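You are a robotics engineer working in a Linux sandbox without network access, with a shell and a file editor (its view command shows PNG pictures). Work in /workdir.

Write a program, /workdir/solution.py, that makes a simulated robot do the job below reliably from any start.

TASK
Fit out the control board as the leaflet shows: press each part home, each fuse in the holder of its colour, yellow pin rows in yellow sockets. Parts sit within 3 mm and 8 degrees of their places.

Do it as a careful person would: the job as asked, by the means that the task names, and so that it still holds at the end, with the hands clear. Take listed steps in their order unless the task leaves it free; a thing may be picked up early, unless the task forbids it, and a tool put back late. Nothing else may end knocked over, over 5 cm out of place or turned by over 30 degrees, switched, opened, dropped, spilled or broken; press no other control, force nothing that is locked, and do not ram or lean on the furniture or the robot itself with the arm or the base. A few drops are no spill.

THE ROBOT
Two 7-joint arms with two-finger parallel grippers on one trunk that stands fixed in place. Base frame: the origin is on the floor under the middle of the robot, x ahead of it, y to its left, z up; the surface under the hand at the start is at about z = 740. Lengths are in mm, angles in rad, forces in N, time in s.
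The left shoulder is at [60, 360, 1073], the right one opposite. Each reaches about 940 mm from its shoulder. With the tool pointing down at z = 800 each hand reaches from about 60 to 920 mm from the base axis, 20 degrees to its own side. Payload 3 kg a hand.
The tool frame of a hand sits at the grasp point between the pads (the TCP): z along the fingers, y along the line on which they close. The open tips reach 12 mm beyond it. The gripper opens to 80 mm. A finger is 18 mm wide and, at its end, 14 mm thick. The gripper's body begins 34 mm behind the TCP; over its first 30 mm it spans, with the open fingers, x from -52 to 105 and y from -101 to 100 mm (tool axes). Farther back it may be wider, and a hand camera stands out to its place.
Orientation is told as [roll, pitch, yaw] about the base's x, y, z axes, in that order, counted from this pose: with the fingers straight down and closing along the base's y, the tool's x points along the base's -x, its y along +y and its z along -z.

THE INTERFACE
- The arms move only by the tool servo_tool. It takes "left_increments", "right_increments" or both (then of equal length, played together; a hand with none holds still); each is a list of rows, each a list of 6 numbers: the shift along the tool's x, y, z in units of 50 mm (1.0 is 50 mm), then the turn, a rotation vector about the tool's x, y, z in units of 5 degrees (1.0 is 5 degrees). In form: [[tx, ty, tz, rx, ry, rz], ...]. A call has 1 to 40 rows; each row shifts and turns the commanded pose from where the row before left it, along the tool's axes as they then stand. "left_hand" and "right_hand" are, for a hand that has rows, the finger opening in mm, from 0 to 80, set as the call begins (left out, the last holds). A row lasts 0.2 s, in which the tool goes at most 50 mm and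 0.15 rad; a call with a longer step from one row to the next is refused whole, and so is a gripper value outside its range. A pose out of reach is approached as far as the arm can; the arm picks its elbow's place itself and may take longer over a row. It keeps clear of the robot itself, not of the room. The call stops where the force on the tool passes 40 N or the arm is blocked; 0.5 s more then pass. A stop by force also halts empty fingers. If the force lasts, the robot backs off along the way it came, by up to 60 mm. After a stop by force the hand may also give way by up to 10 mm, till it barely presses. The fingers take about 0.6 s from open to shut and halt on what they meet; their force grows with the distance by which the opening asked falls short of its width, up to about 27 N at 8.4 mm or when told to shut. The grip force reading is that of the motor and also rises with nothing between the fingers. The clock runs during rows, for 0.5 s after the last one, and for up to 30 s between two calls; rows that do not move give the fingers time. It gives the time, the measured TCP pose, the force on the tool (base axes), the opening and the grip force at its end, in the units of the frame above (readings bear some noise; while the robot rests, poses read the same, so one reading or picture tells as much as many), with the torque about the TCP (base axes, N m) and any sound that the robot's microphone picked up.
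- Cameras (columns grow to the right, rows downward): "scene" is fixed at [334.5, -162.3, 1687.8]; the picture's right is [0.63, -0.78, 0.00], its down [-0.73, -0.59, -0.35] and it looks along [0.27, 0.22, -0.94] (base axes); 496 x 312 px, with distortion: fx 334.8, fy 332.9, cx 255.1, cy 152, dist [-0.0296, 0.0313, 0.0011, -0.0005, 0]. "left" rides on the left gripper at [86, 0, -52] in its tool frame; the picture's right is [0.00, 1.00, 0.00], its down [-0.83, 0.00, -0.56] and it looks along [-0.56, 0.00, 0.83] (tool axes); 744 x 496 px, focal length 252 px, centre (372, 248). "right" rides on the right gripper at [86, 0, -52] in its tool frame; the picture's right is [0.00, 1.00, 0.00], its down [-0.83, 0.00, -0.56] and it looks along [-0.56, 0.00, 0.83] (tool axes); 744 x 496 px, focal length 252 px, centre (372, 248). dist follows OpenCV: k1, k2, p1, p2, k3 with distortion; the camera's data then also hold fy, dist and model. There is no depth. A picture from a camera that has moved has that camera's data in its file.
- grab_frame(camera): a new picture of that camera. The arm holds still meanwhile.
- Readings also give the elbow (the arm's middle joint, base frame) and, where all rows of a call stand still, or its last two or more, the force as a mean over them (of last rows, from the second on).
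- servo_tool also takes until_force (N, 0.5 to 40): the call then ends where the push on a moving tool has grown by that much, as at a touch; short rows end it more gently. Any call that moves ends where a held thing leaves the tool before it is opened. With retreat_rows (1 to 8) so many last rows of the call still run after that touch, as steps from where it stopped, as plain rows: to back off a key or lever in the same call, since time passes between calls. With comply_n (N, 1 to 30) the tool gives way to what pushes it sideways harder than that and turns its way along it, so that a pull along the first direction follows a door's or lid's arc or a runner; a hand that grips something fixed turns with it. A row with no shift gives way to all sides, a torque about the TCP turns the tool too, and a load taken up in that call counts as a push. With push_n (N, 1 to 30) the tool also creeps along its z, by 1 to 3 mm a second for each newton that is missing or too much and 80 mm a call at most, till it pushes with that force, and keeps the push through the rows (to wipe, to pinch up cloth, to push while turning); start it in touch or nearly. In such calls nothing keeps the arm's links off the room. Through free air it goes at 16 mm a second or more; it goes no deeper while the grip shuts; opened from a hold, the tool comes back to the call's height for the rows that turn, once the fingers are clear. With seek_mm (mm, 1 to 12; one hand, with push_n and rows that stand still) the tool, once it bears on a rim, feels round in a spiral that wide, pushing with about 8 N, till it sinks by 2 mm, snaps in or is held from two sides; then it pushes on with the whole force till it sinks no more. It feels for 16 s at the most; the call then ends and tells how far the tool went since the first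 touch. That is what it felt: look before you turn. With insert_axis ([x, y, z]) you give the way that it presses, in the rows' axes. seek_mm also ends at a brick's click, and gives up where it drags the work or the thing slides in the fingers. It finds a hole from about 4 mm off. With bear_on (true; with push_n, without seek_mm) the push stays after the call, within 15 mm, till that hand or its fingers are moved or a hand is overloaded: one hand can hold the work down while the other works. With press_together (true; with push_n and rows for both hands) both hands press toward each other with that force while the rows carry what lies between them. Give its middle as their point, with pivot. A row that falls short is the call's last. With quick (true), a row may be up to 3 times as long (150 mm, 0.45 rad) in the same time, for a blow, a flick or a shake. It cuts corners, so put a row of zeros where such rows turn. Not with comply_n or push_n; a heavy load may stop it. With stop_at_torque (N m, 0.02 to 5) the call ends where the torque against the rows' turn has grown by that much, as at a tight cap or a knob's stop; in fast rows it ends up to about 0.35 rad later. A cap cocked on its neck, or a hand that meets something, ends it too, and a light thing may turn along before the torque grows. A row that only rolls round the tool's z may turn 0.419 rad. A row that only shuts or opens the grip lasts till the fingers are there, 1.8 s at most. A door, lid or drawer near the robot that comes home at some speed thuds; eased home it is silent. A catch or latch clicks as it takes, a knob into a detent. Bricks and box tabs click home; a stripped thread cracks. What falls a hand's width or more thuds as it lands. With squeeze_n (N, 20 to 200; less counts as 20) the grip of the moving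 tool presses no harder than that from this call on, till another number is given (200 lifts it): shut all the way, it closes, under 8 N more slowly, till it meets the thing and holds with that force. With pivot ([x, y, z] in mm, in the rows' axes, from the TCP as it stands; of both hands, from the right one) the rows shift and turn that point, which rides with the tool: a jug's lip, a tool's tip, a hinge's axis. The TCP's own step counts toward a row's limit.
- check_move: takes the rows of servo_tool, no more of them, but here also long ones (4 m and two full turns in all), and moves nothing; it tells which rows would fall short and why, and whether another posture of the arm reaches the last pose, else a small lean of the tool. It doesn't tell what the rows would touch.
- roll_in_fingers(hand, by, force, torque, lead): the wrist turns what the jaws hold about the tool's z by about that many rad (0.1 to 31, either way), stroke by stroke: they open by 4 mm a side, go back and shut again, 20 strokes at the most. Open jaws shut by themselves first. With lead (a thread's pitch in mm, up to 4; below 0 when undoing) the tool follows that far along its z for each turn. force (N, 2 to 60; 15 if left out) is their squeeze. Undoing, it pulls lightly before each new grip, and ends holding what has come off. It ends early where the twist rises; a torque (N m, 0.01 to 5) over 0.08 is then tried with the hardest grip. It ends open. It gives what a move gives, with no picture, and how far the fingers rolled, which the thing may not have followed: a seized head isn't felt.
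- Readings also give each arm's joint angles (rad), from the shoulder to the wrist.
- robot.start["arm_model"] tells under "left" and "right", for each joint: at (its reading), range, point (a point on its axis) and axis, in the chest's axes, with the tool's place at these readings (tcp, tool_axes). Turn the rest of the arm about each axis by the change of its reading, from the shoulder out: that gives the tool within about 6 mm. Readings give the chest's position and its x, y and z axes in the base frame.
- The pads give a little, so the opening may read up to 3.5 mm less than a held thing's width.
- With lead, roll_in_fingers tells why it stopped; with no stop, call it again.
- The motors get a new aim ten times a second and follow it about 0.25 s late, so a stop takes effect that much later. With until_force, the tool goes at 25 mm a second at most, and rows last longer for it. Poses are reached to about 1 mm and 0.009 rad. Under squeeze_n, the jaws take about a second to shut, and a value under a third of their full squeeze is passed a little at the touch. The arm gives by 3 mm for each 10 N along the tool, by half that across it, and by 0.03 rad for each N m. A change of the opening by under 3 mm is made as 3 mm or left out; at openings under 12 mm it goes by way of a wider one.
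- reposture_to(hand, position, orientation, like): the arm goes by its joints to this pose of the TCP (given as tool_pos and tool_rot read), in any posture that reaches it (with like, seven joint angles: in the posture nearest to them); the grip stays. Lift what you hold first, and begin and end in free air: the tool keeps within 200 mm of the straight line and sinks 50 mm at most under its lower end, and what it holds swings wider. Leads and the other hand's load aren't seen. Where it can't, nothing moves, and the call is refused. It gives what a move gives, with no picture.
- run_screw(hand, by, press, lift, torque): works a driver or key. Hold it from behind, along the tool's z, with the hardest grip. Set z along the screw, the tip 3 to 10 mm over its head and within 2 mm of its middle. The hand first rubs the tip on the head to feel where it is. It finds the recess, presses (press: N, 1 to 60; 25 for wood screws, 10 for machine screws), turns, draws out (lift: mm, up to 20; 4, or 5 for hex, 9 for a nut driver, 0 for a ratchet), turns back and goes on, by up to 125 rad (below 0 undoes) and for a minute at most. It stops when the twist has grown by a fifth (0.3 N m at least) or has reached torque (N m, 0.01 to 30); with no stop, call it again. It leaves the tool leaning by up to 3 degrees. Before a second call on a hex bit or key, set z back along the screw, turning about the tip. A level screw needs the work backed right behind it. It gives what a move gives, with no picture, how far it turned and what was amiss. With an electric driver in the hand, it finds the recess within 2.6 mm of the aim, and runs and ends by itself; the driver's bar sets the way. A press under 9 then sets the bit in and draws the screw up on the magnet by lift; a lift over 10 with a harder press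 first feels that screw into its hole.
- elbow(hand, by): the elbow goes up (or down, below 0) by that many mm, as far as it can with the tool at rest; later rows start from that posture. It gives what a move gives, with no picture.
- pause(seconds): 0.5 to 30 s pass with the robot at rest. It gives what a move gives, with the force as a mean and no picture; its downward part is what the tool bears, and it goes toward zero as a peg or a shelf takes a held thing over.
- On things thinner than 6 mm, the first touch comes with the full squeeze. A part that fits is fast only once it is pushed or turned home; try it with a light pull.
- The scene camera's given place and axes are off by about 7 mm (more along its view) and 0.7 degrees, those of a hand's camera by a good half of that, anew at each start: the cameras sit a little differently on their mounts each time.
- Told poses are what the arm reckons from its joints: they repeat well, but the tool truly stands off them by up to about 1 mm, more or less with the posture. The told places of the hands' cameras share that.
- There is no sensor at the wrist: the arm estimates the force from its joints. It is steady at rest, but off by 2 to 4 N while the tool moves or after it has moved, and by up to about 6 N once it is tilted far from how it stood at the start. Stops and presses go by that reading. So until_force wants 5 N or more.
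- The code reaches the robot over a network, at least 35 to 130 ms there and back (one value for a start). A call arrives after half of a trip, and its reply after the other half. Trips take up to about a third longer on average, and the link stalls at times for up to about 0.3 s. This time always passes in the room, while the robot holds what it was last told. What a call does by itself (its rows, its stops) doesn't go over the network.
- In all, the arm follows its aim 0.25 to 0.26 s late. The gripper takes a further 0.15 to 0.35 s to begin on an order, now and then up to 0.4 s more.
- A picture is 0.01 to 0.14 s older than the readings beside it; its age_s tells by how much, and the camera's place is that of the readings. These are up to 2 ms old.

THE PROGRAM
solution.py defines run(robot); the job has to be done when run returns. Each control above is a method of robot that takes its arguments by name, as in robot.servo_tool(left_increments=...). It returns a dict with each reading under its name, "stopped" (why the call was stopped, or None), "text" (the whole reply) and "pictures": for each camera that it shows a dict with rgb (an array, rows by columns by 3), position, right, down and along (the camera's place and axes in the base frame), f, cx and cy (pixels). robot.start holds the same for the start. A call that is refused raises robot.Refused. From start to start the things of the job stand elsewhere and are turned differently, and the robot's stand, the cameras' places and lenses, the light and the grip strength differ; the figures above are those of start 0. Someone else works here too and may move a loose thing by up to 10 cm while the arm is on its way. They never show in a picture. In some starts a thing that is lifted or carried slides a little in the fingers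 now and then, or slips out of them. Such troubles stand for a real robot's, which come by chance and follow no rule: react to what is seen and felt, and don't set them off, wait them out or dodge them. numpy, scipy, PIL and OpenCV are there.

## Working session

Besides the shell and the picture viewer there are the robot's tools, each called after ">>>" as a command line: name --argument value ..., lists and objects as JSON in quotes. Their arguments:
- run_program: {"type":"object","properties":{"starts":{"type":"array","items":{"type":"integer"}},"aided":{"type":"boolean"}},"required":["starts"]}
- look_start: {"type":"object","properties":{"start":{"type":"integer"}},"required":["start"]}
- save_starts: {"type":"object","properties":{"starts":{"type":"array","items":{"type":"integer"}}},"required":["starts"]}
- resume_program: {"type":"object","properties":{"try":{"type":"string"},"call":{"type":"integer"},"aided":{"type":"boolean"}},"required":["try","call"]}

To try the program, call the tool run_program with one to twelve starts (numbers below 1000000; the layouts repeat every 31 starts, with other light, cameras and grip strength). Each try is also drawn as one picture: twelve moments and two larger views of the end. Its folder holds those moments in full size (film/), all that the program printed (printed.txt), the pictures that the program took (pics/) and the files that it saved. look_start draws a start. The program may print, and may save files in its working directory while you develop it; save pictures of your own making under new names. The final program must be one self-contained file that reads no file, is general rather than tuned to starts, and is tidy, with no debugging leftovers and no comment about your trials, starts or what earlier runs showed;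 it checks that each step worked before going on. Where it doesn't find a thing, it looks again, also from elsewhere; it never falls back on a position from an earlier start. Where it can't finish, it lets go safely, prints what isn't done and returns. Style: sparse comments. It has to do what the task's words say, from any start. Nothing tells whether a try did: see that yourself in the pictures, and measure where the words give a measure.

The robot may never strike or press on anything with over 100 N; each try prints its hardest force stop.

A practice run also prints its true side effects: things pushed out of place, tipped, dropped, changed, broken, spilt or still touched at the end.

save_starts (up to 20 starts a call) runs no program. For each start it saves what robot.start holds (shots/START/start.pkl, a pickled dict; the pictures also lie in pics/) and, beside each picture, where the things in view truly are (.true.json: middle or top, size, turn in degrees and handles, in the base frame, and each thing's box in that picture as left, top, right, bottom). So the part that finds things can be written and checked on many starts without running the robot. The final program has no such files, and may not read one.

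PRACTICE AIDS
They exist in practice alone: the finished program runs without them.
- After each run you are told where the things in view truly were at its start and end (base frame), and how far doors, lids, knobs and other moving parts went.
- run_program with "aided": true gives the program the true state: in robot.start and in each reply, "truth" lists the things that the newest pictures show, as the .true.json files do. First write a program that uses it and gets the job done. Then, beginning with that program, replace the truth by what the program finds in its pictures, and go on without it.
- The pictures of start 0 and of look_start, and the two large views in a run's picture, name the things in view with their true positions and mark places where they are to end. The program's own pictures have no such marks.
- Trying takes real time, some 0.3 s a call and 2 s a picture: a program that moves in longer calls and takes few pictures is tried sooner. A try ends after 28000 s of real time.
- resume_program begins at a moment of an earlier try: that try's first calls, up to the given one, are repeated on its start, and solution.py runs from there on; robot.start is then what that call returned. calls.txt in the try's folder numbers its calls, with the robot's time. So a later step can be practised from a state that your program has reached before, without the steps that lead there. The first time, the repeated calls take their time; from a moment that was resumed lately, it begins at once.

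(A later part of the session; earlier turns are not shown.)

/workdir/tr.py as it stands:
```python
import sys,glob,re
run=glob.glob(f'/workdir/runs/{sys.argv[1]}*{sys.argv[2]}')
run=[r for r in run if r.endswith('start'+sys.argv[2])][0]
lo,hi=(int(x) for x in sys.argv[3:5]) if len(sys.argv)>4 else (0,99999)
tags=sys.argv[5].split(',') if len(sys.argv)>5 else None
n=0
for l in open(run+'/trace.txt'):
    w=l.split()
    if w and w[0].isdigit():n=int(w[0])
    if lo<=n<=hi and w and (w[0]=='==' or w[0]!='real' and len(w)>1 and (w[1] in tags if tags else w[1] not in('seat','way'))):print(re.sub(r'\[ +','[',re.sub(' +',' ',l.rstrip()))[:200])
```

```bash
cd /workdir && cat src/62_grasps* && cat dev/ed.py && cat final.py
```

```text
# ---------------------------------------------------------------- ways to hold a part

class Grasps:
    """Tool poses in a part's frame, each with the width held, the fingers' play on opening, and a cost."""

    def __init__(self, pose, width, cost, play=2.0):
        self.pose, self.width = pose, width
        self.cost, self.play = cost + 0 * width, play + 0 * width

    @staticmethod
    def of(hand):
        """The grasp in which a hand has its part."""
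        return Grasps(inv(hand.held.pose)[None], np.array([hand.span]), 0)

    def __getitem__(self, index):
        return Grasps(self.pose[index], self.width[index], self.cost[index], self.play[index])

    def __len__(self):
        return len(self.width)

    def __add__(self, other):
        fields = "pose", "width", "cost", "play"
        return Grasps(*(np.concatenate([getattr(self, key), getattr(other, key)]) for key in fields))

    def dearer(self, cost):
        """The same grasps at an added cost, without those that it rules out."""
        return Grasps(self.pose, self.width, self.cost + cost, self.play)[np.isfinite(self.cost + cost)]

    def moved(self, before, after=np.eye(4)):
        return Grasps(before @ self.pose @ after, self.width, self.cost, self.play)

    def fingers(self, play=None):
        play = self.play if play is None else play
        return finger_boxes(self.width, self.width + 2 * play, swept=True).at(self.pose)

    def bearings(self):
        """Numbers the different orientations; gives the cheapest grasp of each and every grasp's number."""
        order = np.argsort(self.cost)
        keys = np.round(self.pose[order, :3, :3].reshape(-1, 9) * 50 + 0.123).astype(int)
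        _, first, number = np.unique(keys, axis=0, return_index=True, return_inverse=True)
        return order[first], number.ravel()[np.argsort(order)]


def face_grasps(shape, axis, cell=0.6):
    """The grasps that close on a part's body along its x (0) or y (1), from all round that axis."""
    u, z = map(np.ravel, np.meshgrid(np.arange(-21 + cell / 2, 21, cell), np.arange(-12 + cell / 2, 24, cell)))
    low, high = shape.low[:, :, None], shape.high[:, :, None]
    inside = (low[:, 1 - axis] < u) & (u < high[:, 1 - axis]) & (low[:, 2] < z) & (z < high[:, 2])
    far, near = np.where(inside, high[:, axis], -99).max(0), np.where(inside, low[:, axis], 99).min(0)
    points = np.c_[u * axis, u * (1 - axis), z][far > near]
    far, near = far[far > near], near[far > near]
    side, depth = (grid.reshape(-1, 1) for grid in np.meshgrid(np.arange(-14, 15, 2), np.arange(-22, 9, 1.0)))
    found = None
    for angle in range(0, 360, 15):
        tool = shift(*shape.centre) @ turn(z=90 * (1 - axis)) @ turn(y=angle)
        across, _, along = apply(inv(tool), points).T
        across, along = abs(across - side), along - depth
        lane = (across < PAD_HALF + 1) & (along < PAD_TIP + 1)
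        outer, inner = np.where(lane, far, -99).max(1, keepdims=True), np.where(lane, near, 99).min(1, keepdims=True)
        touch = (across < PAD_HALF - 0.5) & (along > PAD_ROOT) & (along < PAD_TIP - 0.5)
        touch = (touch & (far > outer - 0.7) & (near < inner + 0.7) & (points[:, 2] > 0)).astype(float)
        count = touch.sum(1) + 1e-6
        middle = touch @ points / count[:, None]
        spread = np.sqrt(np.maximum(touch @ (points ** 2).sum(1) / count - (middle ** 2).sum(1), 1e-6))
        lopsided = abs(middle[:, 1 - axis])
        overlap = np.maximum((touch * (PAD_TIP - along)).max(1), 0.5)
        cost = 6 / spread + 25 / (count * cell ** 2) + 4 / overlap + 0.12 * lopsided + 0.002 * (side ** 2)[:, 0]
        poses = np.tile(tool, (len(side), 1, 1))
        poses[:, :3, 3] += side * tool[:3, 0] + depth * tool[:3, 2] + (outer + inner) / 2 * np.eye(3)[axis]
        some = Grasps(poses, (outer - inner)[:, 0], cost)[cost < 9]
        found = found + some if found else some
    return found


def rough_grasps(kind, pose, on_pins):
    """Grasps from above at any turn, in the base frame, only to carry a part; pressing on its pins costs extra."""
    boxes = kind.boxes.at(pose)
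    cube = np.array(list(product(np.linspace(-1, 1, 9), repeat=3)))
    points = np.concatenate([apply(middle, cube * size[:3]) for middle, size in zip(boxes.poses, boxes.sizes)])
    side, depth = (grid.reshape(-1, 1) for grid in np.meshgrid(np.arange(-9, 10, 3), np.arange(-18, 3, 1.0)))
    found = kind.grasps[:0]
    for yaw, lean in product(range(0, 180, 15), (0, -15, 15, -30, 30)):
        tool = shift(*apply(pose, kind.weight)) @ turn(z=yaw) @ DOWN @ turn(y=lean)
        x, y, z = apply(inv(tool), points).T
        inside = np.minimum(PAD_HALF - abs(x - side), PAD_TIP - z + depth)
        ends, spots = [], []
        for sign in (1, -1):
            ends.append(np.where(inside > -1, sign * y, -99).max(1, keepdims=True))
            touch = (inside > 1.2) & (z - depth > PAD_ROOT) & (sign * y > ends[-1] - 1.5)
            spots.append(touch @ np.c_[x, z] / np.where(touch.any(1), touch.sum(1), np.nan)[:, None])
        width = (ends[0] + ends[1])[:, 0]
        cost = 2 + 10 * norm(spots[0] - spots[1], axis=1) / width + 0.12 * norm(spots[0] + spots[1], axis=1)
        cost += 0.1 * abs(side[:, 0]) + 0.15 * np.maximum(-6 - depth[:, 0], 0)
        poses = np.tile(tool, (len(side), 1, 1))
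        poses[:, :3, 3] += np.c_[side, (ends[0] - ends[1]) / 2, depth] @ tool[:3, :3].T
        found += Grasps(poses, width, cost)[(width > 3) & (cost < 14)]
    return found.dearer(np.where(kind.pricks(found.moved(inv(pose))), on_pins, 0))


def with_room(grasps, obstacles, both_ways=True):
    """Those of some grasps, given in the base frame, that leave the hand room; the fingers get the play that suits."""
    grasps = grasps[grasps.pose[:, 2, 2] < -0.6]
    gap = grasps.fingers(1.5).gap(obstacles, 3)
    grasps = grasps.dearer(np.where(gap > 0.1, 0.8 / np.maximum(gap, 0.6), np.inf))
    plays, raised = np.array([1.5, 2.5, 3.5, 5.0]), grasps.moved(shift(z=3))
    slack = np.array([np.minimum(raised.fingers(play).gap(obstacles, 5) * 1.3 + 0.3, play) for play in plays])
    grasps.play = plays[slack.argmax(0)]
    grasps = grasps.dearer(3 / np.maximum(slack.max(0), 0.1) + 2.5 * (1 + grasps.pose[:, 2, 2]))
    if both_ways:
        grasps += grasps.moved(np.eye(4), turn(z=180))
    gap = np.minimum(*(PALM.at(grasps.pose @ shift(z=-back)).gap(obstacles, 20) for back in (0, STANDOFF)))
    return grasps.dearer(np.where(gap > 5, 6 / np.maximum(gap, 5), np.inf))


def couples(giving, taking, count=6):
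    """The best pairs of grasps by which two hands can hold a part at once, as indices and costs."""
    i, j = np.nonzero(giving.pose[:, :3, 2] @ taking.pose[:, :3, 2].T < 0.06)
    (ones, one), (others, other) = giving.bearings(), taking.bearings()
    sort = one[i] * len(others) + other[j]
    sorts, index = np.unique(sort, return_inverse=True)
    a, b = giving[ones[sorts // len(others)]], taking[others[sorts % len(others)]]
    roomy = (PALM.at(a.pose @ shift(z=-8)).gap(PALM.at(b.pose @ shift(z=-8)), 8) > -2)[index]
    i, j, sort = i[roomy], j[roomy], sort[roomy]
    if not len(i):
        return []
    cost, found = giving.cost[i] + taking.cost[j], {}
    order = np.argsort(cost)[np.unique(np.geomspace(2000, len(cost) + 2000, 20000).astype(int)[1:-1]) - 2000]
    for batch in np.array_split(order, len(order) // 1000 + 1):
        if len(found) >= count and sorted(pair[0] for pair in found.values())[count - 1] < cost[batch[0]] + 1.5:
            break
        a, b = giving[i[batch]], taking[j[batch]]
        near = a.fingers(2).gap(b.fingers(3), 4)
        batch, a, b, near = batch[near > 0.7], a[near > 0.7], b[near > 0.7], near[near > 0.7]
        far = np.minimum(PALM.at(a.pose).gap(PALM.at(b.pose) + b.fingers(3), 15), PALM.at(b.pose).gap(a.fingers(2), 15))
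        for k, total in zip(batch[far > 4], (cost[batch] + 5 / near + 16 / np.maximum(far, 4))[far > 4]):
            found[sort[k]] = min(found.get(sort[k], (np.inf,)), (total, i[k], j[k]))
    return sorted(found.values())[:count]
def sub(f,a,b,n=1):
    f='/workdir/src/'+f.replace('.py','')+'.py';t=open(f).read();assert t.count(a)>=1,(f,a);assert n==0 or t.count(a)==n,(f,a,t.count(a));open(f,'w').write(t.replace(a,b))
def cut(f,a,b,new):
    f='/workdir/src/'+f.replace('.py','')+'.py';t=open(f).read();i=t.index(a);j=t.index(b,i) if b else len(t);open(f,'w').write(t[:i]+new+t[j:])
"""final.py: solution.py = src/*.py without the trace calls"""
import ast,glob,re,sys
t=''.join(open(f).read() for f in sorted(glob.glob('/workdir/src/*.py')))
lines=t.split('\n');tree=ast.parse(t)
def is_trace(n):return isinstance(n,ast.Expr) and isinstance(n.value,ast.Call) and getattr(n.value.func,'id','')=='trace'
for node in ast.walk(tree):
    for field in('body','orelse'):
        body=getattr(node,field,None)
        if isinstance(body,list):
            for n in body:
                if is_trace(n):
                    for i in range(n.lineno-1,n.end_lineno):lines[i]=None
                    if len(body)==1:lines[n.lineno-1]=' '*n.col_offset+'continue'
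    if isinstance(node,ast.ExceptHandler) and node.name:
        used=[m for n in node.body if not is_trace(n) for m in ast.walk(n) if isinstance(m,ast.Name) and m.id==node.name]
        if not used:lines[node.lineno-1]=lines[node.lineno-1].replace(' as '+node.name,'')
t='\n'.join(l for l in lines if l is not None)
for a,b in(('            above = where()\n',''),('            touched = where()\n',''),('for cost, hand, start, end in','for _, hand, start, end in'),('for part, cost, hand, grasp, sound in','for part, _, hand, grasp, sound in')):
    assert t.count(a)==1,a;t=t.replace(a,b)
open('/workdir/solution.py','w').write(t)
# checks
import builtins,symtable
tree=ast.parse(t)
top={n.id for n in ast.walk(tree) if isinstance(n,ast.Name) and isinstance(n.ctx,ast.Store)}|{n.name for n in ast.walk(tree) if isinstance(n,(ast.FunctionDef,ast.ClassDef))}
ns={};exec(compile(t,'solution','exec'),ns)
def walk(s):
    for y in s.get_symbols():
        if y.is_global() and y.is_referenced() and y.get_name() not in ns and not hasattr(builtins,y.get_name()):print('UNDEFINED',s.get_name(),y.get_name())
    for c in s.get_children():walk(c)
walk(symtable.symtable(t,'s','exec'))
for f in ast.walk(tree):
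    if isinstance(f,ast.FunctionDef):
        st={n.id for n in ast.walk(f) if isinstance(n,ast.Name) and isinstance(n.ctx,ast.Store)}|{a.arg for a in f.args.args}
        ld={n.id for n in ast.walk(f) if isinstance(n,ast.Name) and isinstance(n.ctx,ast.Load)}
        if st-ld-{'_','self'}:print('unused local',f.name,st-ld-{'_','self'})
loads={n.id for n in ast.walk(tree) if isinstance(n,ast.Name) and isinstance(n.ctx,ast.Load)}|{n.attr for n in ast.walk(tree) if isinstance(n,ast.Attribute) and isinstance(n.ctx,ast.Load)}
defs={k for k in ns if not k.startswith('__')}|{n.name for n in ast.walk(tree) if isinstance(n,ast.FunctionDef) and not n.name.startswith('__')}|{n.attr for n in ast.walk(tree) if isinstance(n,ast.Attribute) and isinstance(n.ctx,ast.Store)}
print('never read',defs-loads-{'run'})
print('long',[i+1 for i,l in enumerate(t.split('\n')) if len(l)>120],'lines',t.count('\n'),re.findall(r'trace|open\(|pickle|truth|\bdg\b',t))
```

```bash
cd /workdir && ls runs | tail -30 && python3 tr.py 046 8 2>/dev/null | grep -n -E "spot|taken|check|TROUBLE" | cut -c1-230 | tail -50
```

```text
042_start11
042_start15
042_start16
042_start18
042_start19
042_start2
042_start20
042_start8
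043_start21
043_start22
043_start23
043_start24
043_start25
043_start26
043_start27
043_start28
043_start29
043_start30
044_start18
045_start18
046_start12
046_start13
046_start15
046_start18
046_start19
046_start23
046_start28
046_start29
046_start30
046_start8
19:222 check [0.31 -0.04 0.49] [-0.09 0.05 -0.07] -0.86 [-9.9 0.33 18.54] | true [1.5 -0.8 0.1] 1.7
32:267 spot [0.1 0.27 0.39] grasp [0. 0. 24.86] [0. 0. -1.] 13.86 5.0 9.53 | true [1.3 0.4 0.5] 0.4
33:270 taken [0.06 0.1 0.34 0.47 -0.58 0.44] 12.5 [2.1 0.1 2. ] [-2.3 1.7 0.6]
35:287 check [-0.2 -0.08 -0.15] [0.83 0.95 0.05] -1.0 [0.82 0.45 23.37] | true [-0.1 0.4 -0.3] -0.1
49:335 spot [0.81 0.37 -0.06] grasp [0. 0. 23.86] [0. 0. -1.] 8.8 5.0 7.39 | true [1.2 -0.1 -0.7] 1.5
50:338 taken [0.09 0.12 0.15 0.18 0.64 0.07] 7.6 [4.6 -0.8 1.6] [-2.2 2.7 -1. ]
52:354 check [-0.38 0.16 -0.44] [-0.82 -0.25 -0. ] -1.0 [-0.39 0.48 25. ] | true [0.3 -0. 0.4] 0.3
65:396 spot [0.42 -0.13 0.18] grasp [0. 0. 22.86] [0. 0. -1.] 13.86 5.0 7.98 | true [1.8 1.4 -0. ] 1.0
66:399 taken [-0.16 -0.07 0.17 -0.41 0.94 -0.38] 12.5 [4.1 -1.2 2.6] [-3.4 2.3 -0.3]
68:416 check [-0.14 -0.04 -0.27] [-0.75 0.25 -0.01] -1.0 [1.03 0.33 24.14] | true [-0.5 0.6 -0.2] -0.5
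81:458 check [-0.05 -0.01 -0.13] [0.26 -0.02 -0. ] -1.0 [0.28 0.17 11.25] | true [-0.7 -0. -0.1] -0.0
94:506 spot [2.33 0.04 -1.74] grasp [0. 0. 22.8] [0. 0. -1.] 4.6 5.0 10.48 | true [1.4 -1. 0.1] -2.1
95:509 taken [-0.15 0.11 0.07 0.13 -0.54 0.25] 3.8 [-0.1 0.2 3.4] [1.7 0.6 1.7]
97:524 check [0.11 -0.03 0.13] [-0.29 -0.15 -0.01] -1.0 [0.29 -0.12 22.09] | true [0.5 0.4 -1.2] 1.6
110:573 spot [2.33 0.05 -1.92] grasp [-0. 0. 21.8] [0. -0. -1.] 4.6 5.0 8.13 | true [1.3 -0.3 0.2] -0.9
111:576 taken [0.24 0.04 -0.07 -0.22 -0.39 0.01] 3.8 [-1.9 0.3 2.2] [1.7 -0.3 0.7]
113:591 check [0.86 0.15 1.04] [-0.34 0.02 -0.01] -1.0 [-0.67 0.31 21.41] | true [0.5 0.8 0.4] 0.6
116:602 check [0.87 0.19 1.1 ] [-0.17 0.16 -0. ] -1.0 [-0.65 0.44 21.31] | true [0.8 1. 0.4] 0.7
119:613 check [0.9 0.2 1.1] [-0.19 0.11 0. ] -1.0 [-0.61 0.48 21.38] | true [0.5 1. 0.5] 1.7
121:613 TROUBLE the part does not go in
131:666 spot [0.95 0.28 -0.73] grasp [0. 0. 22.8] [0. 0. -1.] 4.6 5.0 9.43 | true [3. 0.7 0.1] -0.6
132:669 taken [0.36 -0.12 -0. 0.44 -0.2 -0.28] 3.8 [-0.8 0.7 2.6] [0.4 -0.2 0.4]
134:685 check [-0.34 -0.09 -0.43] [-0.09 -0.12 -0.01] -1.0 [-2.17 -0.34 21.95] | true [-0.8 0.2 -0.2] 1.7
147:730 spot [0.87 -0. -0.73] grasp [0. 0. 27.19] [0. 0. -1.] 22.6 5.0 6.07 | true [-1.5 -0.6 0.6] -0.3
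148:733 taken [0.32 0.07 -0.18 0.13 0.16 -0.14] 22.0 [1.3 -1.1 1.4] [1. 1.8 2.1]
150:749 check [-0.05 0.27 -0.13] [-0.39 -1.57 0.04] -1.0 [-0.29 -0.92 28.02] | true [1.3 0.5 -0.3] -0.7
163:787 spot [1.12 -0.06 -0.3 ] grasp [0. 0. 14.36] [0. 0. -1.] 36.36 5.0 9.61 | true [1.7 -1.1 0.2] 0.2
164:790 taken [0.24 -0.07 0.1 0.07 0.25 -0.09] 35.7 [0.5 1.7 3.5] [-1.7 1.2 0.2]
166:806 check [1.18 -0.24 1.78] [2.88 2.07 -0.08] -1.0 [-0.04 -0.55 15.52] | true [2.8 -0.7 -0.2] -0.6
169:823 check [0. 0.18 -0.3 ] [-0.3 0.1 -0. ] -1.0 [0.78 -2.27 19.26] | true [-0.4 -0.7 -0.1] 0.6
182:869 spot [0.39 -0.13 -0.61] grasp [0. -4.45 19.66] [0. 0.26 -0.97] 14.78 5.0 7.8 | true [-1.3 0.1 0.4] -0.7
183:872 taken [-0.23 -0.05 0.12 0.29 -0.06 -0.34] 14.1 [0.9 -0.3 2.4] [0.3 1.5 2.1]
185:888 check [0.24 -0.1 0.48] [0.76 1.33 -0.21] -0.96 [-0.02 -5.99 20.68] | true [2.2 0.1 0.2] 0.2
198:934 spot [0.6 0.07 -0.96] grasp [-0. -0.05 23.24] [0. 0. -1.] 11.5 5.0 8.84 | true [-0.6 1.2 -0.7] -0.7
199:937 taken [0.3 0.11 0.02 -0.29 -0.16 0.42] 10.6 [-0.9 2.6 0.6] [0.3 1.1 1.7]
201:953 check [0.35 0.02 0.4 ] [0.14 -0.33 -0. ] -1.0 [-0.33 -0.35 23.12] | true [0.6 1.2 -0.2] 0.7
214:1001 spot [-0.16 -0.23 -0.09] grasp [2. -0.05 24.24] [0. 0. -1.] 11.5 5.0 12.76 | true [-1.5 1.1 -1.5] -1.2
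215:1004 taken [0.16 -0.1 -0.13 -0.09 0.42 -0.37] 0.0 [-0.6 3.6 1. ] [0.2 -1.1 1.6]
217:1024 spot [-0.51 -0.25 0.16] grasp [2. -0.05 24.24] [0. 0. -1.] 11.5 5.0 12.8 | true [-1. 1.2 -1.5] -0.9
218:1027 taken [-0.06 0.25 -0.18 0.34 -0.38 -0.05] 0.0 [0.4 1.5 0.3] [-0.9 -1.1 1.7]
220:1048 spot [-0.25 -0.09 -0.33] grasp [2. -0.05 24.24] [0. 0. -1.] 11.5 5.0 12.83 | true [-0.9 1.1 -1.1] -1.4
221:1051 taken [0.22 -0.15 0.04 -0.29 -0.36 -0.57] 0.0 [0.4 2.7 1.1] [-0.5 1. 2.1]
223:1071 spot [-0.45 0.03 -0.24] grasp [2. -0.05 24.24] [0. 0. -1.] 11.5 5.0 12.97 | true [-1.6 1. -1.1] -1.7
224:1074 taken [-0.15 -0.12 -0.05 0.3 -0.53 0.58] 10.6 [2.3 1.7 2.1] [-0.9 -0.1 0.5]
225:1076 TROUBLE the part does not go in
234:1115 check [0.11 0.17 0.29] [0.15 0.07 -0. ] -1.0 [0.63 -0.03 14.28] | true [1. 0.9 -0.2] 0.8
```

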